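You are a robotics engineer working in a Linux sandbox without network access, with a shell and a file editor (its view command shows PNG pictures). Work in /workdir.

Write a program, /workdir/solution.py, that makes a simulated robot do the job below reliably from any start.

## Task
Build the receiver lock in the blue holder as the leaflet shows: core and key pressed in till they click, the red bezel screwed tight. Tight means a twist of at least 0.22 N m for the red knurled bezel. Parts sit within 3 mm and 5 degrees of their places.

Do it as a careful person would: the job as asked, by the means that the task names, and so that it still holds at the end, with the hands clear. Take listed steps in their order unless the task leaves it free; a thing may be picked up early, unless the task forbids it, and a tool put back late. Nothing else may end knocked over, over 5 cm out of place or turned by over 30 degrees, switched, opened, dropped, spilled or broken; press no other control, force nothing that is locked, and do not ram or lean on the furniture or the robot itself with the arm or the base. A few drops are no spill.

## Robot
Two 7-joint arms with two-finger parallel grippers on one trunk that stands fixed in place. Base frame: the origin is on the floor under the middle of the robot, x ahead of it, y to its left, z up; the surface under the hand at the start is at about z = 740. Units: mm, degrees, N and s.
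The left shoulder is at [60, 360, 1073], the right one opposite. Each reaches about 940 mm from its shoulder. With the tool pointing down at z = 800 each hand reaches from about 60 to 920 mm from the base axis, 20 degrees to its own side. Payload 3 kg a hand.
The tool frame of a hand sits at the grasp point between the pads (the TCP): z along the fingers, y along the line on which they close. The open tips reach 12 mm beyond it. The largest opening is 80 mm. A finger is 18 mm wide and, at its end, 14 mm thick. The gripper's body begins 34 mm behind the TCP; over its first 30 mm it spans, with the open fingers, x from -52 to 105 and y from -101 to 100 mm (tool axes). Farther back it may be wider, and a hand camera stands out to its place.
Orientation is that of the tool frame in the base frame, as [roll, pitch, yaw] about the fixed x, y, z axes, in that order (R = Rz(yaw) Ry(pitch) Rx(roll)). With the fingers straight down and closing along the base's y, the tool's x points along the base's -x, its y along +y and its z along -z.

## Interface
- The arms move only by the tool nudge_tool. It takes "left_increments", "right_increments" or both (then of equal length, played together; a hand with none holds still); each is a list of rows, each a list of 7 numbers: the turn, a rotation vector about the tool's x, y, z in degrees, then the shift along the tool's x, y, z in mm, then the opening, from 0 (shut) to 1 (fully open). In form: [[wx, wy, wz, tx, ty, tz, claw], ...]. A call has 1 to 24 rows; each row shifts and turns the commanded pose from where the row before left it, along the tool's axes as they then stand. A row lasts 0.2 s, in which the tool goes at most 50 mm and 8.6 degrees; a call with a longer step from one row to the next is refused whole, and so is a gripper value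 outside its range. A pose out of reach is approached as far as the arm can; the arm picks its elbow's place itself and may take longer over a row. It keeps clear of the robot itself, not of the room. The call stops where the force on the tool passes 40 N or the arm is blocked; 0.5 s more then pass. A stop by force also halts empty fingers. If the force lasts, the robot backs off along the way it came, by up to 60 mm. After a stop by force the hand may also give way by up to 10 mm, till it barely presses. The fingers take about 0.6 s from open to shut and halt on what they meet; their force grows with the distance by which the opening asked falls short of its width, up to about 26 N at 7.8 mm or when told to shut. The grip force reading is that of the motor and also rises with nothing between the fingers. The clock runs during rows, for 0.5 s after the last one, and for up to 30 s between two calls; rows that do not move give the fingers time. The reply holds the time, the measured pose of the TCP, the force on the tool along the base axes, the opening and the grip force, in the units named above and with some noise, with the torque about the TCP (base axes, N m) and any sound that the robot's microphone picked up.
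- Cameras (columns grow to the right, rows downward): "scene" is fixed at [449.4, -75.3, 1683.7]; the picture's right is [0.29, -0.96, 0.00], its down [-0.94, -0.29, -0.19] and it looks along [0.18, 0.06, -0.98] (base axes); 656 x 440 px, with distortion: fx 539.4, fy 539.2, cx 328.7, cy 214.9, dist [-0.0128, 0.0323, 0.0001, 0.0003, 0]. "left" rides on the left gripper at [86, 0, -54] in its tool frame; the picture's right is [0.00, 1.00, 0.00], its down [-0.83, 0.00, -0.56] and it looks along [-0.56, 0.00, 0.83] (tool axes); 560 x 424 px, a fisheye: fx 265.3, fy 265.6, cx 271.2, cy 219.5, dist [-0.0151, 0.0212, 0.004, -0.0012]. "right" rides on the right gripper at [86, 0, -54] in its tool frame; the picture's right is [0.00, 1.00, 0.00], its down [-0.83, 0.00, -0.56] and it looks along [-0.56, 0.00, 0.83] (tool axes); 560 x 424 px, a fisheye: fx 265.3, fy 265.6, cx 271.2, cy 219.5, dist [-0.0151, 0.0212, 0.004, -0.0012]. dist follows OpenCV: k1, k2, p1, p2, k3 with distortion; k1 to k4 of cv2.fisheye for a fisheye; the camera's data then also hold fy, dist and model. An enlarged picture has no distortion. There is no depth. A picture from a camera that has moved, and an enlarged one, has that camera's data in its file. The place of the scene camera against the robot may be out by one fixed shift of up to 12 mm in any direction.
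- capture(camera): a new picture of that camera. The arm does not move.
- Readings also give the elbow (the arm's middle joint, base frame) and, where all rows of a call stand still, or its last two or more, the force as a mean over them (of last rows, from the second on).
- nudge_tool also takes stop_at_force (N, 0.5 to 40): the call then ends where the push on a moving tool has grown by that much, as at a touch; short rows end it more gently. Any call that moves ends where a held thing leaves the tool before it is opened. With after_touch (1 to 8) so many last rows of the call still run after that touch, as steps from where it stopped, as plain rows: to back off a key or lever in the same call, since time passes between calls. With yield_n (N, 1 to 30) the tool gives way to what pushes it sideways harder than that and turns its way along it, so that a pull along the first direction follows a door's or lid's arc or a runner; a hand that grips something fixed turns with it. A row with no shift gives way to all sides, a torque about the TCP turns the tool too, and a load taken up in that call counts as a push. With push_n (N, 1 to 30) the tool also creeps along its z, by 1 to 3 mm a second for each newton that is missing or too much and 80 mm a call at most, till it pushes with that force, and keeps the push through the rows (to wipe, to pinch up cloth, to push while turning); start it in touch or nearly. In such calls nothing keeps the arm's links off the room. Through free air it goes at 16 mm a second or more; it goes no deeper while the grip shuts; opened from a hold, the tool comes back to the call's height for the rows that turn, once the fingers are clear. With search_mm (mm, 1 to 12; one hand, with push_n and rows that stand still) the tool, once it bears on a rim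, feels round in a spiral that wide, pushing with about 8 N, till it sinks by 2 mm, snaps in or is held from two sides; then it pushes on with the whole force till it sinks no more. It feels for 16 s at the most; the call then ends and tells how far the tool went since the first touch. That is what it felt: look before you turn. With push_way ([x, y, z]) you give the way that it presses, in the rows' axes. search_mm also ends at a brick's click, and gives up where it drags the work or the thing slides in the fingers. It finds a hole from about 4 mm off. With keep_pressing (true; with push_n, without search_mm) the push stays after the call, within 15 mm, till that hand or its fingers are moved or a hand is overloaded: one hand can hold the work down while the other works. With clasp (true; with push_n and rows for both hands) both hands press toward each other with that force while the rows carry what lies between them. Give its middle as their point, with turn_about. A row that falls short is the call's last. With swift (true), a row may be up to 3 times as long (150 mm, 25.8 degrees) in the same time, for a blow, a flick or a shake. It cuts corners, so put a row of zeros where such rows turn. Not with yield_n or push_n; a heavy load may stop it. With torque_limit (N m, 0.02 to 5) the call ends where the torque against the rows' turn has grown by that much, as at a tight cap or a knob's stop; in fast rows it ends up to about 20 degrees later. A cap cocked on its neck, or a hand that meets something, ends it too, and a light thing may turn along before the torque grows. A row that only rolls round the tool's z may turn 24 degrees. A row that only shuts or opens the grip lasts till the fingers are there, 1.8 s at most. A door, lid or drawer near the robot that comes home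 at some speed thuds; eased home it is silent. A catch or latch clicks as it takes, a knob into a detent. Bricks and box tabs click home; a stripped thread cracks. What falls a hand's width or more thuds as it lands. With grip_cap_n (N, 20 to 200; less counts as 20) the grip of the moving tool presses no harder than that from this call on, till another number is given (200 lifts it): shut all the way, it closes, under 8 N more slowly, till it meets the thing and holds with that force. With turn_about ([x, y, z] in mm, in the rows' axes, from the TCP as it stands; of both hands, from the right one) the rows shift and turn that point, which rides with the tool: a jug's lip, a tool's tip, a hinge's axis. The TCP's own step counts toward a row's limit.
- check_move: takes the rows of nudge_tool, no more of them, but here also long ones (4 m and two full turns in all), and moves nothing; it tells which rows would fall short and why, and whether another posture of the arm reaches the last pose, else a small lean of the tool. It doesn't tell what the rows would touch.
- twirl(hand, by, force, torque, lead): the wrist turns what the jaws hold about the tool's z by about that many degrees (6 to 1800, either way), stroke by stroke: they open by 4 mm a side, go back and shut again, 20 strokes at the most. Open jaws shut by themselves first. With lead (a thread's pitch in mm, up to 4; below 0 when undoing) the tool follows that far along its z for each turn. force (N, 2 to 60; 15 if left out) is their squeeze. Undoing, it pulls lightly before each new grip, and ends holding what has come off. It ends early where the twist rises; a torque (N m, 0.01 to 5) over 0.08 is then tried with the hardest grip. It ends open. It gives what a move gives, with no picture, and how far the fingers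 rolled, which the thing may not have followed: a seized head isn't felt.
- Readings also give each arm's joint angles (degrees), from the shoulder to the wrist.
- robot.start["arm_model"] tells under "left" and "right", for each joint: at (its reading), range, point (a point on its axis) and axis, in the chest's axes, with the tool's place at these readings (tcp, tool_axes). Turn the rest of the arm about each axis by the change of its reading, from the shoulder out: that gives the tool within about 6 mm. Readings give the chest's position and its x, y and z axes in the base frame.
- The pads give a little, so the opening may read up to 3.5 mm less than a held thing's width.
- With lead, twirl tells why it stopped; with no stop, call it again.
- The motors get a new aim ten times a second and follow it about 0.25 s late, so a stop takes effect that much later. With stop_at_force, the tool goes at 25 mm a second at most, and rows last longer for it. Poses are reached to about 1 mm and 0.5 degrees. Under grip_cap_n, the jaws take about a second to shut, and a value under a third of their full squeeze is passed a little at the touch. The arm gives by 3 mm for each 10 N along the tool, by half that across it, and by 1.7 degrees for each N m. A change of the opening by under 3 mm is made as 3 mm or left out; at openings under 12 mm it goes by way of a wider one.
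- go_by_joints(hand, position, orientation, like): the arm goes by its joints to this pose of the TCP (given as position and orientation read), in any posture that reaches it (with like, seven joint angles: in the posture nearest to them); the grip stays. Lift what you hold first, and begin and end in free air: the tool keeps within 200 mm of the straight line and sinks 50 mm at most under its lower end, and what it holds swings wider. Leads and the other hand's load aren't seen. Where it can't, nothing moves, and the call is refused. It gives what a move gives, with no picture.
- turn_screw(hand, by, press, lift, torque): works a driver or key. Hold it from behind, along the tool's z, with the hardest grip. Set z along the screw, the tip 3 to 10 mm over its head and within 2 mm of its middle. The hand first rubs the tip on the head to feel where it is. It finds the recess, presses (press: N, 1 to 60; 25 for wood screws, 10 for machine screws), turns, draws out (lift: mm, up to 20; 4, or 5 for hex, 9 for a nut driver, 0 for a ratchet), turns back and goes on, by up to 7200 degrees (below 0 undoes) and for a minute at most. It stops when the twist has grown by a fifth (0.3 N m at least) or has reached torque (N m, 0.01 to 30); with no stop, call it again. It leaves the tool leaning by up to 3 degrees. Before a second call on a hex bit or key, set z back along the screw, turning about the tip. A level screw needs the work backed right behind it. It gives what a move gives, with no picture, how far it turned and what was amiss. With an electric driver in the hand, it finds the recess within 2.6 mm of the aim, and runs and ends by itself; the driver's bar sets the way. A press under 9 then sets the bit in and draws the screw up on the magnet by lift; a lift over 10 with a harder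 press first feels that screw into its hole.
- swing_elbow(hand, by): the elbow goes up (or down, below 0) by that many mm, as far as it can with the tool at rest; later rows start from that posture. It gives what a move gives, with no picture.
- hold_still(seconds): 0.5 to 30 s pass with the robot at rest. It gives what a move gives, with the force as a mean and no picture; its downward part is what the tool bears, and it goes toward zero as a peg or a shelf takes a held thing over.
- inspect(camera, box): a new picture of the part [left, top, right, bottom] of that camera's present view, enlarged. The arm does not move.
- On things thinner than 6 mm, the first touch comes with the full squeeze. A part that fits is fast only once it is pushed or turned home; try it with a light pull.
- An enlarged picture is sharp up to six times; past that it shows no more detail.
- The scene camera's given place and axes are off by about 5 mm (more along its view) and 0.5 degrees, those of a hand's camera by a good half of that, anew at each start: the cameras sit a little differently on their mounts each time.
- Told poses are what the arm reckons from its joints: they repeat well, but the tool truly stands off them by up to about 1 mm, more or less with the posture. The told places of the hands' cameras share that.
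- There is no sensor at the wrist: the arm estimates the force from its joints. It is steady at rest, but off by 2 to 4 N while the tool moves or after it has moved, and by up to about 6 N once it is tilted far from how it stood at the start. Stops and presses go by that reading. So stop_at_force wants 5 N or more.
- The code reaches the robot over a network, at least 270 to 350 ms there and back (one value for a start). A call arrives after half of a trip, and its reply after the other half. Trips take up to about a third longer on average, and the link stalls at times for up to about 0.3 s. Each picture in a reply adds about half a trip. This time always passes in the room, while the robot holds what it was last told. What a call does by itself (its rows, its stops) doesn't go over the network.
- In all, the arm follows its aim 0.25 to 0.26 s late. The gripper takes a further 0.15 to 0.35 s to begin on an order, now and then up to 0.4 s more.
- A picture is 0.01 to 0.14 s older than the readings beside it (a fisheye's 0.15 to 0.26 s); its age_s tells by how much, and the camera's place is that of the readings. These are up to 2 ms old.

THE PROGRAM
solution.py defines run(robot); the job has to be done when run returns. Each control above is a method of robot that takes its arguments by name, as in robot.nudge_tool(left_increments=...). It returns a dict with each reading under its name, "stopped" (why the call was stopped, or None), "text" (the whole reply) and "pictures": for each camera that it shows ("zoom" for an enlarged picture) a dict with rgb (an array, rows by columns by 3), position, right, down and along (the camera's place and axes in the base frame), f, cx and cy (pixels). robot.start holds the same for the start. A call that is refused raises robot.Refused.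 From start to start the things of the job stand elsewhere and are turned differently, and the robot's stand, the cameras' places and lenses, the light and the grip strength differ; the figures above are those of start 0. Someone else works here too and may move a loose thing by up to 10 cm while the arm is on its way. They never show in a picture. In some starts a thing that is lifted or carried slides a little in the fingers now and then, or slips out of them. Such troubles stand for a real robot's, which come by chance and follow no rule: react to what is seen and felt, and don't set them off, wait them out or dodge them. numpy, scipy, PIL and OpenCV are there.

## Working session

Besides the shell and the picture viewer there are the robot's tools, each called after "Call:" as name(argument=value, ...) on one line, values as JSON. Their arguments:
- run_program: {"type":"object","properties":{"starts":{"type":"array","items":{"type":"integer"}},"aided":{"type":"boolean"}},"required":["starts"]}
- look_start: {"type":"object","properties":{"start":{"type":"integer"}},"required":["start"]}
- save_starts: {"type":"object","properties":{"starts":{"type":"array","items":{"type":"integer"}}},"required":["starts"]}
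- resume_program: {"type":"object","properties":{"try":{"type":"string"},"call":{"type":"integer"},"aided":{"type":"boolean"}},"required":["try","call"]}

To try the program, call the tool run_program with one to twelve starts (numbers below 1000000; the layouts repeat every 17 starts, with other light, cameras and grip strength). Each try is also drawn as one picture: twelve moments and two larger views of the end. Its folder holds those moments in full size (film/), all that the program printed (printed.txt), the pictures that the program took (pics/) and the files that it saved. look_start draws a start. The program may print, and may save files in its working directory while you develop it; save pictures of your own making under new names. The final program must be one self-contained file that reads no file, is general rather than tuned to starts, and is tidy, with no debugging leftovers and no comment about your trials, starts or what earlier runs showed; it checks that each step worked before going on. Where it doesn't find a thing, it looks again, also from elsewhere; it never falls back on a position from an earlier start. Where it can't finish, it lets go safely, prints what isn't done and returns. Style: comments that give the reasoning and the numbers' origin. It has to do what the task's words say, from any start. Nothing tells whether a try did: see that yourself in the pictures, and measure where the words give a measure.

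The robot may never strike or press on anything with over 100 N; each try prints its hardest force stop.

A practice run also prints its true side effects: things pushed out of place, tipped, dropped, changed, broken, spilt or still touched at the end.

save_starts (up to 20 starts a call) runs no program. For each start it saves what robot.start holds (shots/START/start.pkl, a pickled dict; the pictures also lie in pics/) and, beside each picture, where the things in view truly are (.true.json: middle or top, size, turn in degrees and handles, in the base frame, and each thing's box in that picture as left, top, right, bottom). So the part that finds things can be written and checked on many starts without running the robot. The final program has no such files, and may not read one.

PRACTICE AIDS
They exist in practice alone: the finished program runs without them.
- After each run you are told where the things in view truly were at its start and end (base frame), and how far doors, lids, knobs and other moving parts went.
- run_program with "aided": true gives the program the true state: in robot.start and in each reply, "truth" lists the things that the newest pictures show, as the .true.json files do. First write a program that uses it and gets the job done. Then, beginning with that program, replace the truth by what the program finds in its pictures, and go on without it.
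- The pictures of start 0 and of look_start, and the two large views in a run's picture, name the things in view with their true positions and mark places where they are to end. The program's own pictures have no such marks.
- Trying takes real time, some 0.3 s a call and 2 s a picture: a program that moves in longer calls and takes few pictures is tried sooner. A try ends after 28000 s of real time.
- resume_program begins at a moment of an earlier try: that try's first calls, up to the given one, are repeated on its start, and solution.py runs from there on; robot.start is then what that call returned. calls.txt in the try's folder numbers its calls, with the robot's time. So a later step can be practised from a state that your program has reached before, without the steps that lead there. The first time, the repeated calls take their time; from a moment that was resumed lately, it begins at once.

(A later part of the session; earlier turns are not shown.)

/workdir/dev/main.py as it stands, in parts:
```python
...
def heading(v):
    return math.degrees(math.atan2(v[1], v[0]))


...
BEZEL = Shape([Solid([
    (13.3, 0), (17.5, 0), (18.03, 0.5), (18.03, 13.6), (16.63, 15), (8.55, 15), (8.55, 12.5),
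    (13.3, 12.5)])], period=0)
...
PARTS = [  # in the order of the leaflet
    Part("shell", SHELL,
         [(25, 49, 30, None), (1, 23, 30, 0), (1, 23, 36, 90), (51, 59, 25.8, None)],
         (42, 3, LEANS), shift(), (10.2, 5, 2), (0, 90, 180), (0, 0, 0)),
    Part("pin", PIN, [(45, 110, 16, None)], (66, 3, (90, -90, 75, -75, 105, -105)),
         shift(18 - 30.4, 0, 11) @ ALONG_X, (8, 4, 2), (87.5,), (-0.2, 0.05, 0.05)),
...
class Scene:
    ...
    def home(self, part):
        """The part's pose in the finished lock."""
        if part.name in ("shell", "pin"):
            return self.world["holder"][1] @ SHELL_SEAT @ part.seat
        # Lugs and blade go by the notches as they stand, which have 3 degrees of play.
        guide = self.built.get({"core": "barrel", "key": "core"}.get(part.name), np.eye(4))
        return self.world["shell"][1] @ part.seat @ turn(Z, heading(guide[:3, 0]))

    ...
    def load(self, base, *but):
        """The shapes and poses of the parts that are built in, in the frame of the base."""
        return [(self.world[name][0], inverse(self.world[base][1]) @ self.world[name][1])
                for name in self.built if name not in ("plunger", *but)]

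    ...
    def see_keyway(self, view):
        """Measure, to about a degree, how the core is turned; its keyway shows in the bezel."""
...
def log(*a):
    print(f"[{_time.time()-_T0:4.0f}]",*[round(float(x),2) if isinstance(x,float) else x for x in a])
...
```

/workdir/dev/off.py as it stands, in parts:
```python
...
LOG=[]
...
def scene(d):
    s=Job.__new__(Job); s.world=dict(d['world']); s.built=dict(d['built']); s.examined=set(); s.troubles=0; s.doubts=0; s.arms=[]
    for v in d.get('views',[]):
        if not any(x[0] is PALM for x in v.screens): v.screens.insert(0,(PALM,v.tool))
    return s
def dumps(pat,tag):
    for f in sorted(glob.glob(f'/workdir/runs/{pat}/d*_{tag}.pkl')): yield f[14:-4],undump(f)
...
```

```bash
cd /workdir/dev; cat p7*_*.py; cat t49.py t48.py off.py
```

```text
# ----------------------------------------------------------------------------
# Keeping track of where things are
# ----------------------------------------------------------------------------

# Where the right and the left camera look in a survey; each takes in a square of 480 mm.
STATIONS = [((690, -170), (700, 230)), ((520, -200), (520, 200)), ((760, -60), (740, 380))]
UNSEEN = (Shape([block(820, 1100, -300, 300, 0, 270)], spacing=6), shift(z=TABLE_Z))
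LEVEL = (0.2, 0.2, 3)  # how far, in degrees, a thing that stands on the table may be out


def middle_of(thing):
    return apply(thing[1], thing[0].middle)


def gap_between(thing, other):
    return clearance(thing[1], thing[0].skin[::9], [other], limit=50)[0]


def slipped(fit):
    """The fitted pose as the arm would reckon it in the posture of the last view."""
    return shift(*fit.slips[-1]) @ fit.pose


class Scene:
    """The arms, and what their cameras have shown."""

    def __init__(self, robot):
        # Till the leaflet has been found, the far side of the table is kept clear of.
        self.world, readings = {"table": TABLE, "leaflet": UNSEEN}, dict(robot.start)
        self.arms = [Arm(robot, side, self.world, readings) for side in ("right", "left")]
        self.arms[0].other, self.arms[1].other = self.arms[1], self.arms[0]
        self.built = {}  # for each part that was let go in the lock: its pose in the shell's frame
        self.examined = set()  # loose parts whose poses were seen from close by
        self.mistakes = []  # names and places of parts that weren't there at a closer look
        self.troubles = 0  # after each, things are looked at from somewhere else

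    def things(self, *but):
        return [thing for name, thing in self.world.items() if name not in but]

    def bearing(self):
        return turn(Z, (0, 35, -35)[self.troubles % 3])[:3, 0]

    # -- the lock as far as it is built

    def home(self, part):
        """The part's pose in the finished lock."""
        if part.name in ("shell", "pin"):
            return self.world["holder"][1] @ SHELL_SEAT @ part.seat
        # Lugs and blade go by the notches as they stand, which have 3 degrees of play.
        guide = self.built.get({"core": "barrel", "key": "core"}.get(part.name), np.eye(4))
        return self.world["shell"][1] @ part.seat @ turn(Z, heading(guide[:3, 0]))

    def seat(self, part):
        """Where the part is to be let down."""
        return self.home(part) @ shift(z=PIN_STROKE if part.name == "pin" else 0)

    def put_in(self, part, pose):
        self.world[part.name] = (part.shape, pose)
        self.built[part.name] = inverse(self.world["shell"][1]) @ pose

    def put_lock(self, shell):
        for name, pose in self.built.items():
            self.world[name] = (self.world[name][0], shell @ pose)

    def put_holder(self, pose):
        """The lock goes along with the holder, level and as far off the middle as it was."""
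        if self.built:
            play = inverse(self.world["holder"][1] @ SHELL_SEAT) @ self.world["shell"][1]
            self.put_lock(pose @ SHELL_SEAT @ shift(*np.clip(play[:2, 3], -0.7, 0.7))
                          @ turn(Z, np.clip(wrap(heading(play[:3, 0]), 180), -2, 2)))
        self.world["holder"] = (HOLDER, pose)

    def load(self, base, *but):
        """The shapes and poses of the parts that are built in, in the frame of the base."""
        return [(self.world[name][0], inverse(self.world[base][1]) @ self.world[name][1])
                for name in self.built if name not in ("plunger", *but)]

    def see_lock(self, views, but=None):
        """Measure where the holder is, and then the lock, which has play in it."""
        dump("lock", self, views=views, but=but)
        old, screens = self.world["holder"][1], [self.world[but]] if but else []
        old = shift(*old[:2, 3], TABLE_Z) @ turn(Z, heading(old[:3, 0]))
        self.put_holder(old)
        group = Group([(HOLDER, np.eye(4)), *self.load("holder", but)])
        options = dict(trust=(LEVEL, (3, 3, 1.5)), screens=screens)
        fit = best_fit(group, around(old, old, 4), views, finest=0.4, **options)
        log("holder", fit.share, fit.length, fit.pose[:3, 3] - old[:3, 3], turn_of(fit.pose @ inverse(old)))
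        last = fit_shape(group, slipped(fit), views[-1:], 0.6, 0.4, **options)
        log("holder last", last.share)
        if fit.share < 0.28 or last.share < 0.22:
            shot(views[-1], [(HOLDER, fit.pose)], "moved")
            raise Moved("the holder isn't where it was")
        self.put_holder(slipped(fit))
        if self.load("holder", but):
            old = self.world["shell"][1]
            screens += [self.world[name] for name in ("holder", "pin") if name in self.world]
            fit = best_fit(Group(self.load("shell", "pin", but)), around(old, old, 1), views, 1,
                           trust=((0.3, 0.3, 2), (1, 1, 0.5)), screens=screens)
            log("lock", fit.share, fit.pose[:3, 3] - old[:3, 3], turn_of(fit.pose @ inverse(old)))
            self.put_lock(slipped(fit))

    def review(self, arm, part):
        """Measure the pose of a part that was let go in the lock, without taking it for built."""
        slant = 18 if part.name in ("pin", "plunger") else 42  # the plunger lies deep in the bore
        sight = math.tan(math.radians(slant)) * self.bearing() - Z
        middle = apply(self.seat(part) @ shift(z=-15 * (part.name == "pin")), part.shape.middle)
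        arm.other.park()
        arm.face(middle, 130 + part.shape.radius, sight)
        view = arm.photograph(middle, max(45, part.shape.radius + 25))
        self.see_lock([view], part.name)
        dump("review", self, views=[view], part=part, truth=truth(arm, part.name))
        home, lean = self.home(part), 6 if part.name == "boot" else 1
        options = dict(trust=((lean, lean, 8), (0.6, 0.6, 3)), axes=home[:3, :3], slip=0.05,
                       screens=self.things("table", "leaflet", part.name))
        top = PIN_STROKE + 6 if part.name == "pin" else part.mouth + 2
        fits = [fit_shape(part.shape, home @ shift(z=z), [view], 2, **options)
                for z in np.arange(0, top, 2.5)]
        fit = max(fits, key=lambda fit: fit.share * min(fit.length, 30))
        fit = best_roll(part.shape, fit_shape(part.shape, fit.pose, [view], 1.2, **options), [view],
                        **options)
        log("review", fit.share, fit.length, (inverse(home) @ fit.pose)[:3, 3], turn_of(inverse(home) @ fit.pose), [round(float(f.share), 2) for f in fits], truth(arm, part.name))
        shot(view, [(part.shape, fit.pose)] + options["screens"], "review", 1)
        del self.built[part.name]
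        if fit.share < 0.36:  # it is askew or has fallen off, and will be examined as a loose part
            raise Trouble(f"the {part.name} doesn't show in the lock")
        self.world[part.name] = (part.shape, fit.pose)
        self.examined.add(part.name)
        if part.name == "bezel":
            self.see_keyway(view)

    def see_keyway(self, view):
        """Measure, to about a degree, how the core is turned; its keyway shows in the bezel."""
        old = self.world["core"][1]
        options = dict(trust=((0.5, 0.5, 8), (0.6, 0.6, 1)), slip=0.05,
                       screens=self.things("table", "leaflet", "core"))
        fit = best_fit(CORE, [old @ turn(Z, roll) for roll in (-6, -2, 2, 6)], [view], 0.8, **options)
        fit = fit_shape(CORE, fit.pose, [view], 0.6, **options)
        log("keyway", fit.share, wrap(heading((inverse(self.world["holder"][1]) @ fit.pose)[:3, 0]), 180), [(n, truth(self.arms[0], n)) for n in ("holder", "shell", "core", "bezel")])
        if fit.share > 0.35:
            self.built["core"] = self.built["core"] @ turn(Z, turn_of(inverse(old) @ fit.pose)[2])
            self.put_lock(self.world["shell"][1])

    # -- loose things

    def overview(self, arm, point, distance):
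        """A wide picture and four enlarged ones of a square of 480 mm around the point."""
        point = point + 50 * (self.bearing() - X)
        arm.other.park()
        arm.face(point, distance, span=25)
        views = [arm.capture()] + [arm.photograph(point + (*offset, 0), 135)
                                   for offset in product((-105, 105), repeat=2)]
        for view in views:
            view.grey = np.median([tile.rgb[::8, ::8] for tile in views[1:]], axis=(0, 1, 2))
            view.screens += arm.outline()[3:]
        return views

    def survey(self, part):
        """Look over the table from high above, from more places till the part and holder show."""
        for arm in self.arms:  # with the part in hand, only the holder is wanted
            if arm.held and self.find_holder(
                    self.overview(arm, middle_of(self.world["holder"]), 330)):
                return
        wide, tiles = [], []
        for stations, least in zip(STATIONS, (0.2, 0.2, 0.1)):  # at last, faint hopes count too
            for arm, station in zip(self.arms, stations):
                views = self.overview(arm, np.array([*station, TABLE_Z]), 430)
                wide, tiles = wide + views[:1], tiles + views[1:]
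            dump("survey", self, wide=wide, tiles=tiles, part=part, truth=arm.readings.get("truth"))
            self.find_furniture(wide + tiles)
            if self.find_holder(wide + tiles) and self.find_parts(tiles, part, least):
                return
        raise Moved(f"the holder or the {part.name} is nowhere to be seen")

    def find_furniture(self, views):
        leaflet = find_fixture(LEAFLET, views)
        if leaflet.share > 0.18:
            self.world["leaflet"] = (LEAFLET, leaflet.pose)
        board = find_fixture(BOARD, views, [self.world["leaflet"]])
        if board.share > 0.3:
            self.world["board"] = (BOARD, board.pose)
        log("fixtures", *[(round(float(f.share), 2), f.pose[:2, 3].round().tolist(), round(heading(f.pose[:3, 0]))) for f in (leaflet, board)])

    def find_holder(self, views):
        """Returns whether the holder was found."""
        dump("holder", self, views=views)
        holder = find_fixture(HOLDER, views, [self.world["leaflet"]], self.load("holder"))
        log("fixtures holder", holder.share, holder.length, holder.pose[:2, 3], heading(holder.pose[:3, 0]))
        if holder.share < 0.27:
            return False
        self.put_holder(holder.pose)
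        return True

    def hints(self, part):
        """Likely poses of a loose part: where it was last seen, and its place on the board."""
        poses = [self.world[part.name][1]] if part.name in self.world else []
        return poses + [self.world["board"][1] @ pose for pose in BOARD_PLACES.get(part.name, ())
                        if "board" in self.world]

    def find_parts(self, tiles, wanted, least):
        """Find the loose parts; returns whether the wanted one is accounted for."""
        carried = any(arm.held for arm in self.arms)
        loose = [part for part in PARTS if part.name not in self.built
                 and not (carried and part is wanted)]
        finder = Finder(tiles, self.things("table", *(part.name for part in loose)),
                        self.mistakes)
        found = finder.find({part: self.hints(part) for part in loose}, least)
        for part in loose:
            if part.name in found:
                self.world[part.name] = (part.shape, found[part.name])
                log("at", part.name, middle_of(self.world[part.name]), found[part.name][:3, 2])
        self.examined.clear()
        return wanted not in loose or wanted.name in found

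    def examine(self, part):
        """Look at a loose part from close by, from above and aslant."""
        middle, axis = middle_of(self.world[part.name]), self.world[part.name][1][:3, 2]
        arm = self.arms[int(middle[1] > 0)]
        arm.other.park()
        views, sights = [], (-Z, 0.75 * self.bearing() - Z)
        if part.shape is PIN:  # it mirrors the table; only from the side its shadow sets it off
            sights = [side * np.cross(axis, Z) + 0.3 * (self.bearing() - X) - Z
                      for side in (-0.7, 0.7)]
        for sight in sights:
            arm.face(middle, 150 + part.shape.radius, sight)
            views.append(arm.photograph(middle, part.shape.radius + 20))
        dump("examine", self, views=views, part=part, truth=truth(arm, part.name))
        log("truly", truth(arm, part.name))
        self.locate(part, views)

    def locate(self, part, views):
        """Find a loose part's pose in close views, and that of the fixtures next to it."""
        shape, pose = self.world[part.name]
        middle = apply(pose, shape.middle)
        for name in ("board", "leaflet"):
            if name in self.world and gap_between((shape, pose), self.world[name]) < 20:
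                fit = fit_shape(*self.world[name], views, reach=5, finest=0.6,
                                trust=((0.1, 0.1, 0.5), 3), screens=[(shape, pose)])
                log("near", name, fit.share, fit.length, fit.pose[:3, 3] - self.world[name][1][:3, 3])
                if fit.share > 0.4 and fit.length > 40:
                    self.world[name] = (self.world[name][0], fit.pose)
        ground, screens = self.things(*(p.name for p in PARTS)), self.things("table", part.name)
        poses = [hint for hint in self.hints(part)
                 if math.dist(apply(hint, shape.middle), middle) < 30]
        # The pin is seen from farther off than the others, where a pixel is 0.4 mm.
        options = dict(screens=screens, finest=0.6 if shape is PIN else 0.25)
        for view in views:  # one view leaves the distance open; the part rests on something
            guesses = guess_poses(shape, view, middle, max(12, shape.radius / 3), 3)
            fits = [fit_shape(shape, guess, [view], 3, 1, screens=screens).pose
                    for guess in (pose, *guesses)]
            poses += guesses + [settle(shape, rough, view.eye, ground)
                                for rough in fits + [lay(part, fit) for fit in fits]]
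        fit = best_fit(shape, poses, views, **options)
        for step in (6, 3):  # on round metal, a gleam's borders may have been taken for the outline
            laid = settle(shape, lay(part, fit.pose), middle + 300 * Z, ground)
            fit = best_fit(shape, [fit.pose, *around(laid, np.eye(4), step)], views, **options)
        level = unit(np.cross(Z, fit.pose[:3, 2]))
        tilted = [about(apply(fit.pose, shape.middle), turn(level, a)) @ fit.pose for a in (-4, 4)]
        fit = best_fit(shape, around(fit.pose, views[-1].pose, 2) + tilted, views, 1.5, **options)
        fit = best_roll(shape, fit, views, **options)
        log("examined", part.name, fit.share, apply(fit.pose, shape.middle), fit.pose[:3, 2])
        for view in views: shot(view, [(shape, fit.pose)] + self.things("table", part.name), "examine")
        # A fit that is sunk into a fixture has taken a piece of that for the part.
        if fit.share < 0.27 or clearance(fit.pose, shape.skin[::7], ground, limit=1)[0] < -4:
            self.mistakes.append((part.name, middle))
            raise Moved(f"the {part.name} isn't where it was")
        if shape is BOOT and fit.pose[2, 2] < 0:  # its ends are alike
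            fit.pose = fit.pose @ about(shape.middle, turn(X, 180))
        self.world[part.name] = (shape, fit.pose)
        self.examined.add(part.name)

    def see_again(self, part, views):
        """The pose of a loose part, as pictures taken on the way to it show it."""
        shape, pose = self.world[part.name]
        options = dict(trust=(3, 2.5), slip=0.2, screens=self.things("table", part.name))
        fit = best_fit(shape, around(pose, views[-1].pose, 2.5), views, 2, **options)
        fit = best_roll(shape, fit, views, **options)
        last = fit_shape(shape, slipped(fit), views[-1:], 0.5, **options)
        log("aim", fit.share, last.share, last.length, apply(fit.pose, shape.middle) - apply(pose, shape.middle), turn_of(fit.pose @ inverse(pose)))
        shot(views[-1], [(shape, fit.pose)], "aim")
        if last.share < (0.2 if shape is PIN else 0.3):
            raise Trouble(f"the {part.name} isn't as it was")
        self.world[part.name] = (shape, slipped(fit))
        return slipped(fit)

    def see_held(self, arm, part, view=None):
        """Measure how the part sits in the fingers, where it may have slid or swung."""
        shape, old = arm.held
        view = view or arm.photograph(apply(arm.pose @ old, shape.middle), shape.radius + 12)
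        dump("held", self, views=[view], part=part, old=old, opening=arm.opening)
        if not shape.period:  # round parts are kept square to the pads
            old = old @ turn(Z, heading(old[1, :3]) - 90)
        down = unit(-view.tool[2, :3] * [1, 0, 1])
        slides = [shift(*(way * down)) for way in range(4, 30, 4)]
        trust = (1.5, 6, 6), (1.5, 0.3, 2)  # the pads leave it free only along their faces
        if shape is BOOT:  # squeezed, it looks smaller, which a free fit would take for farther
            trust = 1, 0.1 + 2 * np.abs(down)
        else:
            slides += [shift(x=x) for x in (-8, -4, 4, 8)] + [shift(z=-4), shift(z=4)]
            slides += [turn(Y, swing) for swing in (-36, -24, -12, 12, 24, 36)]
        options = dict(slip=0.05, trust=trust, axes=view.tool[:3, :3])
        fit, slid = (best_fit(shape, [view.tool @ slide @ old for slide in starts], [view], 2.5,
                              **options) for starts in ([np.eye(4)], slides))
        log("held", fit.share, slid.share, apply(inverse(view.tool) @ fit.pose, shape.middle) - apply(old, shape.middle), turn_of(inverse(view.tool) @ fit.pose @ inverse(old)), arm.opening, arm.readings[arm.side + "_grip_force"])
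        if slid.share > fit.share + 0.05:
            fit = slid
            log("SLID", apply(inverse(view.tool) @ fit.pose, shape.middle) - apply(old, shape.middle), turn_of(inverse(view.tool) @ fit.pose @ inverse(old)))
        fit = best_roll(shape, fit, [view], **options)  # a pad on a lug may have turned it
        shot(view, [(shape, fit.pose)], "held")
        if not arm.is_gripping or fit.share < (0.17 if shape in (PIN, BOOT) else 0.25):
            raise Trouble(f"the {part.name} doesn't show in the fingers")
        arm.held = (part.shape, inverse(view.tool) @ fit.pose)
from off import *
import pickle
def w(a): return (a+90)%180-90
def truths(run):
    f=open(f'/workdir/runs/{run}/log.pkl','rb'); out=None
    while True:
        try: n,k,o=pickle.load(f)
        except EOFError: return out
        if n=='twirl':
            T={t['name'].split()[-1]:t for t in o['truth']}
            if 'core' in T: out=T['core']['yaw']
for run in sorted(glob.glob('/workdir/runs/02[78]_start*')):
    run=run.split('/')[-1]
    ds=[d for n,d in dumps(run,'review') if d['part'].name=='bezel']
    if not ds: continue
    d=ds[-1]; j=scene(d); true=truths(run); view=d['views'][0]
    j.world["bezel"]=(BEZEL,j.home(PARTS[6])); j.see_lock([view],"bezel"); j.arms=[type("A",(),{"readings":{}})]; j.see_keyway(view); print(run,round(w(true-heading(j.world["holder"][1][:3,0])),1),np.round(LOG[-1][1:3],2),round(w(heading(j.world["core"][1][:3,0])-heading(j.world["holder"][1][:3,0])),1),flush=True); continue
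    screens=[(BEZEL,j.home(PARTS[6]))]+j.things('table','leaflet','core','bezel')
    base=j.world['shell'][1]@PARTS[4].seat
    fits=[fit_shape(CORE,base@turn(Z,a),[view],0.8,trust=((.5,.5,8),(.6,.6,1)),slip=0.05,screens=screens) for a in (-8,-4,0,4,8)]
    f=max(fits,key=lambda f:f.score)
    print(run,'true',round(w(true-shell),1),'fit',round(w(heading(f.pose[:3,0])-shell),1),round(f.share,2),round(f.length),[round(w(heading(x.pose[:3,0])-shell),1) for x in fits],flush=True)
import pickle,sys,glob
def w(a): return (a+90)%180-90
for run in sys.argv[1:]:
    f=open(f'/workdir/runs/{run}/log.pkl','rb'); last=None; i=-1; print(run)
    while True:
        try: n,k,o=pickle.load(f)
        except EOFError: break
        i+=1
        T={t['name'].split()[-1]:t for t in (o.get('truth') or [])} if isinstance(o,dict) else {}
        if 'shell' in T and 'holder' in T and abs(T['shell']['centre'][2]-790)<2:
            h=T['holder']['yaw']; s=T['shell']['centre']
            row={p:w(T[p]['yaw']-h) for p in('shell','barrel','core','key') if p in T and abs(T[p]['centre'][0]-s[0])+abs(T[p]['centre'][1]-s[1])<4 and T[p]['centre'][2]<840}
            row['bez']=T['bezel']['centre'][2] if 'bezel' in T and abs(T['bezel']['centre'][0]-s[0])<4 and T['bezel']['centre'][2]<830 else None
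            if row!=last and 'barrel' in row: print('  ',i,n,row)
            last=row
"""offline helpers for dumps"""
import main,glob,numpy as np,sys
from main import *
np.set_printoptions(precision=2,suppress=True,linewidth=170)
main.GRIPPED_BOOT=BOOT
LOG=[]
main.dump=lambda *a,**k:None
realshot=main.shot
main.shot=lambda *a,**k:None
main.log=lambda *a:LOG.append(a)
def scene(d):
    s=Job.__new__(Job); s.world=dict(d['world']); s.built=dict(d['built']); s.examined=set(); s.troubles=0; s.doubts=0; s.arms=[]
    for v in d.get('views',[]):
        if not any(x[0] is PALM for x in v.screens): v.screens.insert(0,(PALM,v.tool))
    return s
def dumps(pat,tag):
    for f in sorted(glob.glob(f'/workdir/runs/{pat}/d*_{tag}.pkl')): yield f[14:-4],undump(f)
def job(run,d=None):
    """a Job with arms as they stood at the start of that run, both parked"""
    import pickle,cv2
    n,k,o=pickle.load(open(f'/workdir/runs/{run}/log.pkl','rb'))
    for p in o['pictures'].values(): p['rgb']=cv2.imdecode(p['rgb'],1)
    class R: start=o; Refused=KeyError
    j=Job(R)
    for a in j.arms:
        spot=shift(440, 500 if a.side == "left" else -500, 1030) @ DOWN
        a.readings[a.side+'_position']=spot[:3,3].tolist(); a.readings[a.side+'_joint angles']=a.kinematics.solve(spot)[0][0].tolist()
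    if d: j.world.clear(); j.world.update(d['world']); j.built=dict(d['built'])
    return j
```

```bash
cd /workdir/dev; cat p2*_*.py p3*_*.py
```

```text
# ----------------------------------------------------------------------------
# The things, in mm, as measured in enlarged pictures taken from several sides.
# A part's z is its axis, pointing up as it is built in; its x lies along the holder.
# ----------------------------------------------------------------------------

TABLE_Z = 740.0
TABLE = (Shape([block(0, 1500, -1000, 1000, -200, 0)]), shift(z=TABLE_Z))
ALONG_X = frame(Y, Z, X)  # for outlines in y and z
ALONG_Y = frame(X, Z, -Y)  # for outlines in x and z


def both_sides(half):
    """An outline from its right half, which runs upward."""
    return half + [(-x, y) for x, y in reversed(half) if x]


def v_rest(x, y, half):
    return Solid(both_sides(half), (x - 3.05, x + 3.05), shift(y=y) @ ALONG_X)


POCKET_X = -57.5
HOLDER = Shape([
    block(-102.5, 102.5, -45, 45, 0, 15, blunt=True),
    block(-81.55, -33.45, -21.05, 21.05, 15, 19.8),
    Solid([(POCKET_X + x, y) for x, y in [
        (24.05, 10.25), (24.05, 21.05), (-24.05, 21.05), (-24.05, -21.05), (24.05, -21.05),
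        (24.05, -10.25), (18.7, -10.25), (18.7, -15.7), (-18.7, -15.7), (-18.7, 15.7),
        (18.7, 15.7), (18.7, 10.25)]], (19.8, 30)),
    *[v_rest(x, 0, [(15.1, 15), (15.1, 31.8), (12.1, 31.8), (0, 19.5)]) for x in (1.55, 45.55)],
    block(48.65, 98.7, -7.1, 7.1, 15, 18.5)], spacing=1.5)

PLATE = Shape([block(-102, 102, -44.5, 44.5, 0, 14.5)], spacing=3)  # its rounded edges, from afar
LABEL = Shape([block(-48, 58, -42, -25, 12, 16)], spacing=1.5)  # its lettering

BOARD = Shape([
    block(-120, 120, -110, 110, 0, 9),
    block(59, 91, -77, -53, 9, 23), block(71, 79, -66.5, -63.5, 9, 23.1, cut=True, blunt=True),
    block(74, 102, -4, 24, 9, 21), block(-34, -6, -4, 24, 9, 16),
    Solid([(0, 9), (6.8, 9), (6.8, 21.1), (0, 21.1)], pose=shift(88, 10), cut=True),
    Solid([(0, 9), (3.8, 9), (3.8, 16.1), (0, 16.1)], pose=shift(-20, 10), cut=True),
    *[v_rest(x, 78, [(16, 9), (16, 24), (10, 24), (0, 13.7)]) for x in (-22, 30)]], spacing=2.5)

LEAFLET = Shape([Solid([(-96.5, 0), (96.5, 0), (38, 265)], (-210, 210), ALONG_X)], spacing=6)

SHELL = Shape([
    block(-18, 18, -15, 15, 0, 24, radius=4),
    Solid([(10.1, 24), (14.96, 24), (14.96, 49), (13.96, 50), (12.9, 50), (12.9, 59.3), (12.2, 60),
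           (10.9, 60), (10.1, 59.2)]),
    Solid([(0, -18), (6, -18), (6, 18), (0, 18)], pose=shift(z=11) @ ALONG_X, cut=True),
    Solid([(0, 20), (10.1, 20), (10.1, 25), (0, 25)], cut=True, blunt=True),
    block(-2.46, 2.46, 9.8, 12.9, 55.8, 60.1, cut=True),
    block(-2.46, 2.46, -12.9, -9.8, 55.8, 60.1, cut=True)], period=180)

PIN = Shape([Solid([
    (0, 0), (3.6, 0), (5, 2), (5, 7.5), (3.2, 7.5), (3.2, 16.6), (5, 16.6), (5, 30.4), (7.2, 30.4),
    (8, 31.2), (8, 119.9), (11.9, 119.9), (11.9, 128.3), (10.2, 130), (0, 130)])], 1.0, period=0)

PLUNGER = Shape([Solid([
    (0, 0), (2.2, 0), (3.2, 1), (3.2, 5.3), (8.88, 5.3), (9.87, 6.3), (9.87, 18.7), (9.27, 19.3),
    (0, 19.3)])], period=0)

BARREL = Shape([
    Solid([(6.53, 0), (8.88, 0), (9.9, 1), (9.9, 26), (7.35, 26), (6.53, 25.2)]),
    block(-1.85, 1.85, 9.6, 12.35, 22, 26), block(-1.85, 1.85, -12.35, -9.6, 22, 26),
    block(6.2, 9.9, -2, 2, 22.5, 26.1, cut=True), block(-9.9, -6.2, -2, 2, 22.5, 26.1, cut=True)],
    period=180)

CORE = Shape([
    Solid([(0, 0), (4.85, 0), (6.2, 1.36), (6.2, 4), (5.7, 4), (5.7, 5.1), (6.2, 5.1), (6.2, 22),
           (9.5, 22), (9.5, 23.75), (7.62, 23.75), (7.62, 26), (7.42, 26), (7.42, 31.3), (6.85, 32),
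           (0, 32)]),
    block(6, 9.35, -1.4, 1.4, 19, 22), block(-9.35, -6, -1.4, 1.4, 19, 22),
    block(-4.05, 4.05, -1.35, 1.35, 8, 32.05, cut=True)], period=180)

BOOT = Shape([Solid([
    (15.2, 1), (16.2, 0), (17.3, 0), (17.9, 0.6), (17.9, 25.4), (17.3, 26), (16.2, 26),
    (15.2, 25)])], period=0)

# The pads touch the boot at a reading of 35, and each mm less adds 1.5 N. It is held as lightly as
# will do, since it has to stay round enough to pass over the shell; the fingers err by 0.7 mm.
BOOT_GRIPS = (33.2, 33.0, 32.6, 32.0)

BEZEL = Shape([Solid([
    (13.3, 0), (17.5, 0), (18.03, 0.5), (18.03, 13.6), (16.63, 15), (8.55, 15), (8.55, 12.5),
    (13.3, 12.5)])], period=0)

KEY = Shape([
    Solid(both_sides([(6.8, 28.2), (11.8, 33.2), (11.8, 48.8), (7.5, 53)]), (-2.98, 2.98), ALONG_Y),
    Solid(both_sides([(1, 0), (3.07, 3), (3.07, 24.2), (6.55, 24.2), (6.55, 28.2)]), (-1, 1),
          ALONG_Y)], period=180)

# The gripper, in the tool frame; one finger, with its pad's face at y = 0.
TIP_Z = 12.2
FINGER = Shape([
    Solid(both_sides([(8.6, -6.3), (8.6, 7.5), (7.2, 10.8), (4, TIP_Z)]), (-14.3, 0), ALONG_Y),
    Solid([(8.2, -6.3), (17.5, -22), (11, -23), (11, -34), (26, -34), (26, -22), (16, -6.3)],
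          (-9.5, 9.5), ALONG_X)], spacing=1.2)
PALM = Shape([block(-20, 20, -101, 101, -108, -33)], spacing=5)  # hides the top of the hand's view
HAND = Shape([
    *PALM.solids, block(-52, -28, -17, 17, -80, -44),
    block(78, 111, -16, 16, -84, -46), block(19, 95, -8, 8, -98, -66),
    block(-30, 30, -90, 90, -160, -108), Solid([(0, -300), (46, -300), (46, -108), (0, -108)])],
    spacing=5)
MOUNT = shift(86, 0, -54) @ turn(Y, -34.22) @ turn(Z, 90)  # the hand's camera, as it is told
DOWN = frame(-X, Y, -Z)  # fingers down, camera toward the robot


def finger_poses(tool, opening):
    return [tool @ side @ shift(y=opening / 2) for side in (np.eye(4), turn(Z, 180))]


def hand_outline(tool, opening):
    return [(HAND, tool)] + [(FINGER, pose) for pose in finger_poses(tool, opening)]


def pad_lines(opening):
    """The borders of the black pads and of the white fingertips, as the hand's camera sees them."""
    ends = np.array([
        [(-7.6, 8.16, -6.3), (7.6, 8.16, -6.3)], [(8.6, 9.39, -5.3), (8.6, 9.39, 7)],
        [(8.6, 14.29, -5.3), (8.6, 14.29, 7)], [(-8.6, 0.5, -6.3), (-8.6, 7.6, -6.3)],
        [(8.6, 0.5, -6.3), (8.6, 9, -6.3)], [(8.6, 1, 8.95), (8.6, 13.3, 8.95)]])
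    ends[..., 1] += opening / 2
    return Lines([*ends, *(ends * [1, -1, 1])], spacing=0.5)


class Part:
    """How a part is handled.

    zones: where pads may press, as (from z, to z, width, roll); at roll 0 they close along y,
        and None stands for any roll.
    hold: the grip for building it in, as (height on the axis, the tool's z there, leans).
    seat: its place when built in, in the frame of the shell.
    heights: how far above that place it may first touch the rest (mouth), is past all that it
        could be stuck on (guided), and is let down to unless the fingers forbid it (lowest).
    stances: the leans of its axis at which it rests on the table.
    tint: its colour against the table's, as logarithms: brightness, red to green, green to blue.
    """

    def __init__(self, name, shape, zones, hold, seat, heights, stances, tint):
        self.name, self.shape, self.zones, self.hold = name, shape, zones, hold
        self.mouth, self.guided, self.lowest = heights
        self.seat, self.stances, self.tint = seat, stances, tint


LEANS = (0, -10, 10, -20, 20, -30, 30)
PIN_STROKE = 33  # the pin is laid on the rests with its tip 2.6 mm short of the shell
TIGHT = 0.22  # N m, as the task asks of the bezel
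SHELL_SEAT = shift(POCKET_X, 0, 19.8)  # in the frame of the holder
PARTS = [  # in the order of the leaflet
    Part("shell", SHELL,
         [(25, 49, 30, None), (1, 23, 30, 0), (1, 23, 36, 90), (51, 59, 25.8, None)],
         (42, 3, LEANS), shift(), (10.2, 5, 2), (0, 90, 180), (0, 0, 0)),
    Part("pin", PIN, [(45, 110, 16, None)], (66, 3, (90, -90, 75, -75, 105, -105)),
         shift(18 - 30.4, 0, 11) @ ALONG_X, (8, 4, 2), (87.5,), (-0.2, 0.05, 0.05)),
    Part("plunger", PLUNGER, [(6.3, 18.7, 19.7, None)], (15.5, 9, (0,)),
         shift(z=14.7), (45.3, 37.5, 2), (0, 90, 180), (-0.5, 0, 0)),
    Part("barrel", BARREL, [(1, 26, 19.8, None)], (22.2, 9, (0,)),
         shift(z=34), (26, 16, 2), (0, 90, 180), (-0.55, 0.2, 0.55)),
    Part("core", CORE, [(24, 31.4, 15, None), (1.4, 21, 12.4, None)], (27.8, 9, (0,)),
         shift(z=38), (22, 8, 4), (0, 81, 180), (-0.4, 0.05, 0.1)),
    Part("boot", BOOT, [(1, 25, 35.8, None)], (15, 9, (0,)),
         shift(z=24), (46, 30, 14), (0, 90, 180), (-1.5, 0.05, 0.05)),
    Part("bezel", BEZEL, [(0.5, 13.6, 36, None)], (6.5, 9, (0,)),
         shift(z=49.5), (20.5, 8, 5), (0, 180), (-0.3, 0.62, 0.15)),
    Part("key", KEY, [(29, 52, 5.8, 0), (33, 49, 23.6, 90), (5, 23, 6.1, 90)], (44, 3, LEANS),
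         shift(z=45.8), (24.2, 14, 4), (90,), (-0.3, 0.42, 0.55))]
BOARD_PLACES = {"pin": [shift(-72, 78, 25) @ ALONG_X],  # on the board's rests and in its stand
                "key": [shift(75, -65, 9) @ turn(X, lean) for lean in (-7, -3.5, 0, 3.5, 7)]}
# ----------------------------------------------------------------------------
# Pictures, and fitting a shape's edges to them
# ----------------------------------------------------------------------------


def camera_pose(picture):
    axes = frame(picture["right"], picture["down"], picture["along"], picture["position"])
    axes[:3, :3] = Rotation.from_matrix(axes[:3, :3]).as_matrix()
    return axes


def pixels(lens, local):
    """Where points, given in the camera's axes, appear in its picture."""
    x, y, z = np.moveaxis(np.asarray(local, float), -1, 0)
    if lens.get("model") == "fisheye":
        r = np.hypot(x, y) + 1e-9
        angle = np.arctan2(r, z)
        scale = angle * np.polyval([*lens["dist"][::-1], 1], angle ** 2) / r
    else:
        scale = 1 / np.maximum(z, 1e-3)
    return np.stack([lens["cx"] + lens["f"] * x * scale,
                     lens["cy"] + lens.get("fy", lens["f"]) * y * scale], axis=-1)


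def sample(image, places, outside=0):
    places = np.clip(places, -1e4, 1e4).astype(np.float32)
    return cv2.remap(image, places[..., 0], places[..., 1], cv2.INTER_LINEAR,
                     borderValue=(outside,) * 3)


def gradient_tensor(image, blur, valid=...):
    """Products of the colour gradient (xx, xy, yy), in units of what counts as an edge."""
    smooth = cv2.GaussianBlur(image.astype(np.float32), (0, 0), blur)
    gx, gy = (cv2.Sobel(smooth, cv2.CV_32F, k, 1 - k, scale=0.125) for k in (1, 0))
    tensor = np.stack([(a * b).mean(axis=2) for a, b in ((gx, gx), (gx, gy), (gy, gy))], axis=2)
    grain = math.sqrt(np.median((tensor[..., 0] + tensor[..., 2])[valid]))
    # A step of 4 % of the brightness counts, so that dark things get their due.
    level = 1.5 * grain + 0.04 * (smooth.mean(axis=2, keepdims=True) + 15) / (2.5 * blur)
    return tensor / level ** 2


def edge_strength(tensor, normals):
    """0 to 1 for an edge across the normal; edges over 30 degrees askew count nothing."""
    nx, ny = normals[..., 0], normals[..., 1]
    across = tensor[..., 0] * nx * nx + 2 * tensor[..., 1] * nx * ny + tensor[..., 2] * ny * ny
    return np.maximum(4 * across - 3 * (tensor[..., 0] + tensor[..., 2]), 0)


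class View:
    """A picture, the pose of its camera, and the (shape, pose) pairs that may hide things."""

    def __init__(self, picture, pose, screens=()):
        self.lens, self.rgb, self.pose, self.screens = picture, picture["rgb"], pose, list(screens)
        self.tensors = {}

    @property
    def eye(self):
        return self.pose[:3, 3]

    def project(self, points):
        return pixels(self.lens, apply(inverse(self.pose), points))

    def shows(self, points, screens=()):
        height, width = self.rgb.shape[:2]
        u, v = self.project(points).T
        shown = (u > 3) & (v > 3) & (u < width - 4) & (v < height - 4)
        shown[shown] = ~hidden([*self.screens, *screens], points[shown], self.eye)
        return shown

    def edges_of(self, shape, pose, screens=()):
        """The shape's edge points and directions, in its own frame, that this picture shows."""
        points, directions = shape.edges_from(apply(inverse(pose), self.eye))
        shown = self.shows(apply(pose, points), screens)
        return points[shown], directions[shown]

    def match(self, points, directions, reach):
        """For each edge point: the way across it, how far off (mm) an edge lies, how clearly."""
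        sight = points - self.eye
        ways = np.cross(directions, unit(sight))
        seen_length = np.linalg.norm(ways, axis=1)
        ways = unit(ways)
        places = self.project(points)
        tangents = unit(self.project(points + directions) - places)
        normals = tangents[:, ::-1] * [1, -1]
        gain = ((self.project(points + ways) - places) * normals).sum(axis=1)  # pixels a mm
        stride = 2 ** max(0, math.ceil(math.log2(reach * np.median(np.abs(gain)) / 9)))
        if stride not in self.tensors:
            self.tensors[stride] = gradient_tensor(self.rgb, 0.4 + 0.7 * stride)
        offsets = stride * np.arange(-12.0, 13.0)
        tensor = sample(self.tensors[stride], places[:, None] + offsets[:, None] * normals[:, None])
        power = np.sqrt(edge_strength(tensor, normals[:, None]))
        left, middle, right = power[:, :-2], power[:, 1:-1], power[:, 2:]
        peaks = (middle > left) & (middle >= right)
        fraction = 0.5 * (right - left) / np.where(peaks, 2 * middle - left - right, 1e9)
        gaps = (offsets[1:-1] + stride * fraction) / np.where(gain, gain, 1e-9)[:, None]
        merit = peaks * middle ** 2 / (middle ** 2 + 1) * np.exp(-(gaps / reach) ** 2)
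        best = np.arange(len(points)), merit.argmax(axis=1)
        return ways, gaps[best], merit[best], seen_length


class Fit:
    """A pose with its evidence: the share of the edges found, and their length in mm."""

    def __init__(self, pose, share=0.0, length=0.0, weight=None, slips=(0 * Z,)):
        self.pose, self.share, self.length = pose, share, length
        self.weight, self.slips = weight, slips

    @property
    def score(self):
        # Clutter alone matches about a third of any edges; only what is above that counts.
        # Fits that stay under that are ranked by their share, lest the least visible one win.
        return (self.share - 0.35) * (self.length if self.share > 0.35 else 100)


def fit_shape(shape, pose, views, reach=2.0, finest=0.25, trust=(20.0, 10.0), axes=np.eye(3),
              slip=0.4, screens=()):
    """Move the pose till the shape's edges lie on the pictures' edges.

    The search narrows from reach to finest (mm). trust says how far the given pose may be
    out, in degrees and mm, each as one number or as one for each of the axes. Every view may
    slip by about so many mm, since the arm's true place is off by that, differently each time.
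    """
    first, count = pose, len(views)
    spread = np.concatenate([np.radians(np.broadcast_to(trust[0], 3)),
                             np.broadcast_to(trust[1], 3)])
    to_axes = np.kron(np.eye(2), axes.T) / spread[:, None]
    slips = np.zeros((count, 3))
    rounds = max(1, math.ceil(math.log(reach / finest) / math.log(1.5)) + 1)
    for k, width in enumerate([*np.geomspace(reach, finest, rounds), finest, finest]):
        if k % 3 == 0:
            shown = [view.edges_of(shape, pose, screens) for view in views]
        middle = apply(pose, shape.middle)
        blocks, gaps, merits, lengths = [], [], [], []
        for n, (view, (points, directions)) in enumerate(zip(views, shown)):
            if len(points) < 5:
                continue
            points = apply(pose, points)
            ways, gap, merit, length = view.match(points + slips[n], directions @ pose[:3, :3].T,
                                                  width)
            rows = np.zeros((len(points), 6 + 3 * count))
            rows[:, :3], rows[:, 3:6] = np.cross(points - middle, ways), ways
            rows[:, 6 + 3 * n:9 + 3 * n] = ways
            blocks.append(rows), gaps.append(gap), merits.append(merit), lengths.append(length)
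        if not blocks:
            return Fit(first)
        rows, gaps = np.vstack(blocks), np.concatenate(gaps)
        merits, lengths = np.concatenate(merits), np.concatenate(lengths)
        drift = np.concatenate([np.radians(turn_of(pose @ inverse(first))),
                                middle - apply(first, shape.middle)])
        prior = np.eye(6 + 3 * count) / slip ** 2
        prior[:6, :6] = to_axes.T @ to_axes
        pull = -prior @ np.concatenate([drift, slips.ravel()])
        step = np.zeros(len(prior))
        for _ in range(3):
            misfit = (gaps - rows @ step) / (0.5 * width)
            weights = merits * lengths / (1 + misfit ** 2) / width ** 2
            weight = rows.T @ (rows * weights[:, None])
            step = np.linalg.solve(weight + prior, rows.T @ (weights * gaps) + pull)
        pose = about(middle, twist(step[:6])) @ pose
        slips += step[6:].reshape(count, 3)
    return Fit(pose, merits @ lengths / lengths.sum(), shape.spacing * lengths.sum(),
               weight[:6, :6], slips)


@cache
def template(shape, tilt, roll):
    """Edge points, their headings and the length that each stands for, on the search's grid.

    The shape is rolled about its z, tilted about x and seen down the z axis from 250 mm.
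    Edges that lie side by side within a cell of the grid count once.
    """
    attitude = turn(X, tilt) @ turn(Z, roll) @ shift(*-shape.middle)
    points, directions = shape.edges_from(apply(inverse(attitude), 250 * Z))
    points, ahead = (apply(attitude, p) for p in (points, points + directions))
    points, ahead = (p[:, :2] / (1 - p[:, 2:] / 250) for p in (points, ahead))
    ways = ahead - points
    lengths, ways = shape.spacing * np.linalg.norm(ways, axis=1), unit(ways)
    size = shape.radius / 16
    near = np.exp(-0.5 * ((points[:, None] - points) ** 2).sum(axis=2) / size ** 2)
    crowding = (near * (ways @ ways.T) ** 4) @ lengths / (2.5 * size)
    lengths = np.cumsum(lengths / np.maximum(crowding, 1))
    kept = np.searchsorted(lengths, lengths[-1] * stations(120, 1))
    return points[kept], np.arctan2(ways[kept, 1], ways[kept, 0]), lengths[-1] / 120


def guess_poses(shape, view, centre, spread, count=6, tilts=(0, 180)):
    """Rough poses, best first, for a shape whose middle shows within the spread of the centre.

    All attitudes whose axis leans by so many degrees (tilts) are tried, in steps of 10 to 15
    degrees, on a grid that is as coarse as these steps.
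    """
    back = unit(view.eye - centre)
    side = unit(np.cross(back, [0.1, 1, 0.05]))
    plane = frame(side, np.cross(back, side), back, centre)
    cell = shape.radius / 16
    reach = math.ceil(spread / cell)
    half = reach + 19
    steps = (np.arange(3 * (2 * half + 1)) - 3 * half - 1) * cell / 3
    grid = np.stack([*np.meshgrid(steps, steps), np.zeros((len(steps),) * 2)], axis=-1)
    places = view.project(apply(plane, grid))
    coarseness = np.linalg.norm(places[0, 0] - places[-1, -1]) / len(steps)
    rgb = cv2.GaussianBlur(view.rgb, (0, 0), 0.3 * coarseness)
    tensor = gradient_tensor(cv2.remap(rgb, places.astype(np.float32), None, cv2.INTER_LINEAR,
                                       borderMode=cv2.BORDER_REPLICATE), 0.8)
    maps, busy = [], cv2.medianBlur(tensor[..., 0] + tensor[..., 2], 5)
    for a in np.arange(12) * np.pi / 12:
        power = edge_strength(tensor, np.array([-math.sin(a), math.cos(a)])).astype(np.float32)
        # Shading on round metal is broad; only what stands out from its surroundings is an edge.
        power = cv2.dilate(power / (power + 1 + busy), np.ones((3, 3)))
        maps.append(cv2.GaussianBlur(power, (0, 0), 1.5)[1::3, 1::3])
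    # One row for each heading and place of an edge point, one column for each shift of the shape.
    width = 2 * reach + 1
    table = np.lib.stride_tricks.sliding_window_view(np.array(maps), (width, width), axis=(1, 2))
    table = table.reshape(-1, width ** 2) - np.float32(0.25)
    spins = np.radians(np.arange(0, 360, 10))
    turns = np.array([plane @ turn(Z, math.degrees(spin)) for spin in spins])
    found = []
    for tilt in range(0, 181, 15):
        for roll in range(0, shape.period if 0 < tilt < 180 else 1, 15) or [0]:
            attitudes = turns @ turn(X, tilt) @ turn(Z, roll)
            lean = np.degrees(np.arccos(np.clip(attitudes[:, 2, 2], -1, 1)))
            kept = np.flatnonzero((lean > tilts[0] - 10) & (lean < tilts[1] + 10))
            if not len(kept):
                continue
            points, headings, length = template(shape, tilt, roll)
            spots = (points @ [1, 1j]) * np.exp(1j * spins[kept, None]) / cell
            columns, rows = (np.clip(np.rint(v) + 19, 0, 38) for v in (spots.real, spots.imag))
            ways = np.rint((headings + spins[kept, None]) * 12 / np.pi) % 12
            index = ((ways * 39 + rows) * 39 + columns).astype(int).ravel()
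            scores = csr_matrix((np.full(len(index), length, np.float32), index,
                                 len(points) * np.arange(len(kept) + 1)),
                                (len(kept), len(table))) @ table
            found += [(row.max(), row.argmax(), attitudes[k]) for k, row in zip(kept, scores)]
    poses = []
    for _, place, attitude in sorted(found, key=lambda entry: -entry[0])[:400]:
        row, column = np.array(divmod(place, width)) - reach
        pose = shift(*(cell * (column * plane[:3, 0] + row * plane[:3, 1]))) @ attitude \
            @ shift(*-shape.middle)
        if all(difference(shape, pose, other) > 0.35 * shape.radius for other in poses):
            poses.append(pose)
            if len(poses) == count:
                break
    return poses


def difference(shape, a, b):
    """About how far the shape's surface moves between two poses, its symmetry apart."""
    step = inverse(a) @ b
    lean = angle_between(step[:3, 2], Z)
    roll = wrap(math.degrees(math.atan2(step[1, 0] - step[0, 1], step[0, 0] + step[1, 1])),
                shape.period) if shape.period else 0
    return np.linalg.norm(apply(step, shape.middle) - shape.middle) \
        + 0.7 * shape.radius * math.radians(math.hypot(lean, roll))


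def around(pose, axes, step):
    """The pose and its eight neighbours in the plane of the first two axes, as starts for fits."""
    return [shift(*(axes[:3, :2] @ way)) @ pose for way in product((0, -step, step), repeat=2)]


def best_fit(shape, poses, views, reach=3.0, **options):
    """The best of the fits that start from these poses."""
    return max((fit_shape(shape, pose, views, reach, **options) for pose in poses),
               key=lambda fit: fit.score)


def best_roll(shape, fit, views, **options):
    """The fit, or a clearly better one at another roll about the shape's axis.

    The lugs of barrel and core are too small to draw a fit round from afar. Where they show,
    the right roll scores 10 to 40 more than others; where they don't, all are within 3.
    """
    if shape not in (BARREL, CORE):
        return fit
    rolled = best_fit(shape, [fit.pose @ turn(Z, roll) for roll in range(0, 180, 15)], views, 1.2,
                      **options)
    if rolled.score > fit.score + 4: log("ROLLED", rolled.score, fit.score, turn_of(inverse(fit.pose) @ rolled.pose))
    return rolled if rolled.score > fit.score + 4 else fit
```

```bash
cd /workdir/dev; cat > t50.py <<'E'
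from off import *
import pickle
def w(a): return (a+90)%180-90
def truths(run):
    f=open(f'/workdir/runs/{run}/log.pkl','rb'); out={}; i=-1; tw=-1; after={}
    while True:
        try: n,k,o=pickle.load(f)
        except EOFError: return out
        i+=1
        if not isinstance(o,dict): continue
        T={t['name'].split()[-1]:t for t in (o.get('truth') or [])}
        if n=='twirl': tw=i
        if tw>=0 and i-tw<8:
            for p in ('core','holder','shell'):
                if p in T: out[p]=T[p]['yaw']
for run in sorted(glob.glob('/workdir/runs/02[78]_start*')):
    run=run.split('/')[-1]
    ds=[d for n,d in dumps(run,'review') if d['part'].name=='bezel']
    if not ds: continue
    d=ds[-1]; j=scene(d); T=truths(run); view=d['views'][0]
    H=lambda n: heading(j.world[n][1][:3,0])
    h0,s0=H('holder'),H('shell')
    j.world["bezel"]=(BEZEL,j.home(PARTS[6])); j.arms=[type("A",(),{"readings":{}})]; j.see_keyway(view)
    print(run,{k:round(v,1) for k,v in T.items()},'holder err',round(w(h0-T['holder']),1),'shell err',round(w(s0-T['shell']),1),'core err',round(w(H('core')-T['core']),1), 'true askew',round(w(T['core']-T['holder']),1),'est',np.round(LOG[-1][1:3],2),flush=True)
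E
python3 t50.py
```

```text
027_start47 {'core': 177.0, 'holder': -179.0, 'shell': -177.0} holder err 4.2 shell err -0.4 core err 0.7 true askew -4.0 est [ 0.59 -7.51]
027_start50 {'core': -145.0, 'holder': -140.0, 'shell': 40.0} holder err -13.5 shell err -1.8 core err -1.0 true askew -5.0 est [0.67 7.53]
027_start51 {'core': -177.0, 'holder': -170.0, 'shell': 10.0} holder err 0.2 shell err -2.7 core err 0.1 true askew -7.0 est [ 0.56 -7.1 ]
027_start52 {'core': 6.0, 'holder': 11.0, 'shell': -169.0} holder err -2.6 shell err -0.0 core err -1.0 true askew -5.0 est [ 0.62 -3.42]
027_start55 {'core': -169.0, 'holder': 18.0, 'shell': -163.0} holder err 0.6 shell err 0.8 core err 1.0 true askew -7.0 est [ 0.58 -6.6 ]
027_start56 {'core': 162.0, 'holder': -11.0, 'shell': 169.0} holder err 1.5 shell err 0.3 core err 0.2 true askew -7.0 est [ 0.61 -8.36]
027_start58 {'core': 40.0, 'holder': 44.0, 'shell': 45.0} holder err -0.3 shell err -1.7 core err 0.2 true askew -4.0 est [ 0.63 -3.48]
027_start59 {'core': 103.0, 'holder': -73.0, 'shell': -72.0} holder err -0.3 shell err -4.1 core err 1.2 true askew -4.0 est [ 0.55 -2.5 ]
028_start53 {'core': 85.0, 'holder': 90.0, 'shell': -90.0} holder err -4.1 shell err -2.2 core err 0.7 true askew -5.0 est [ 0.59 -0.25]
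028_start54 {'core': 121.0, 'holder': -53.0, 'shell': 126.0} holder err -0.7 shell err -0.1 core err -0.7 true askew -6.0 est [ 0.66 -5.93]
028_start57 {'core': 159.0, 'holder': -17.0, 'shell': 163.0} holder err -0.2 shell err -0.5 core err 0.8 true askew -4.0 est [ 0.62 -2.94]
028_start60 {'core': -169.0, 'holder': 16.0, 'shell': 17.0} holder err -1.2 shell err -1.2 core err 0.2 true askew -5.0 est [ 0.62 -3.57]
028_start61 {'core': 125.0, 'holder': -50.0, 'shell': 130.0} holder err -0.1 shell err -0.2 core err -0.8 true askew -5.0 est [ 0.65 -5.75]
028_start63 {'core': -41.0, 'holder': -36.0, 'shell': 144.0} holder err -3.5 shell err -0.1 core err -0.6 true askew -5.0 est [ 0.58 -2.17]
028_start64 {'core': 177.0, 'holder': -179.0, 'shell': -178.0} holder err 0.7 shell err 1.0 core err 0.5 true askew -4.0 est [ 0.63 -4.25]
```

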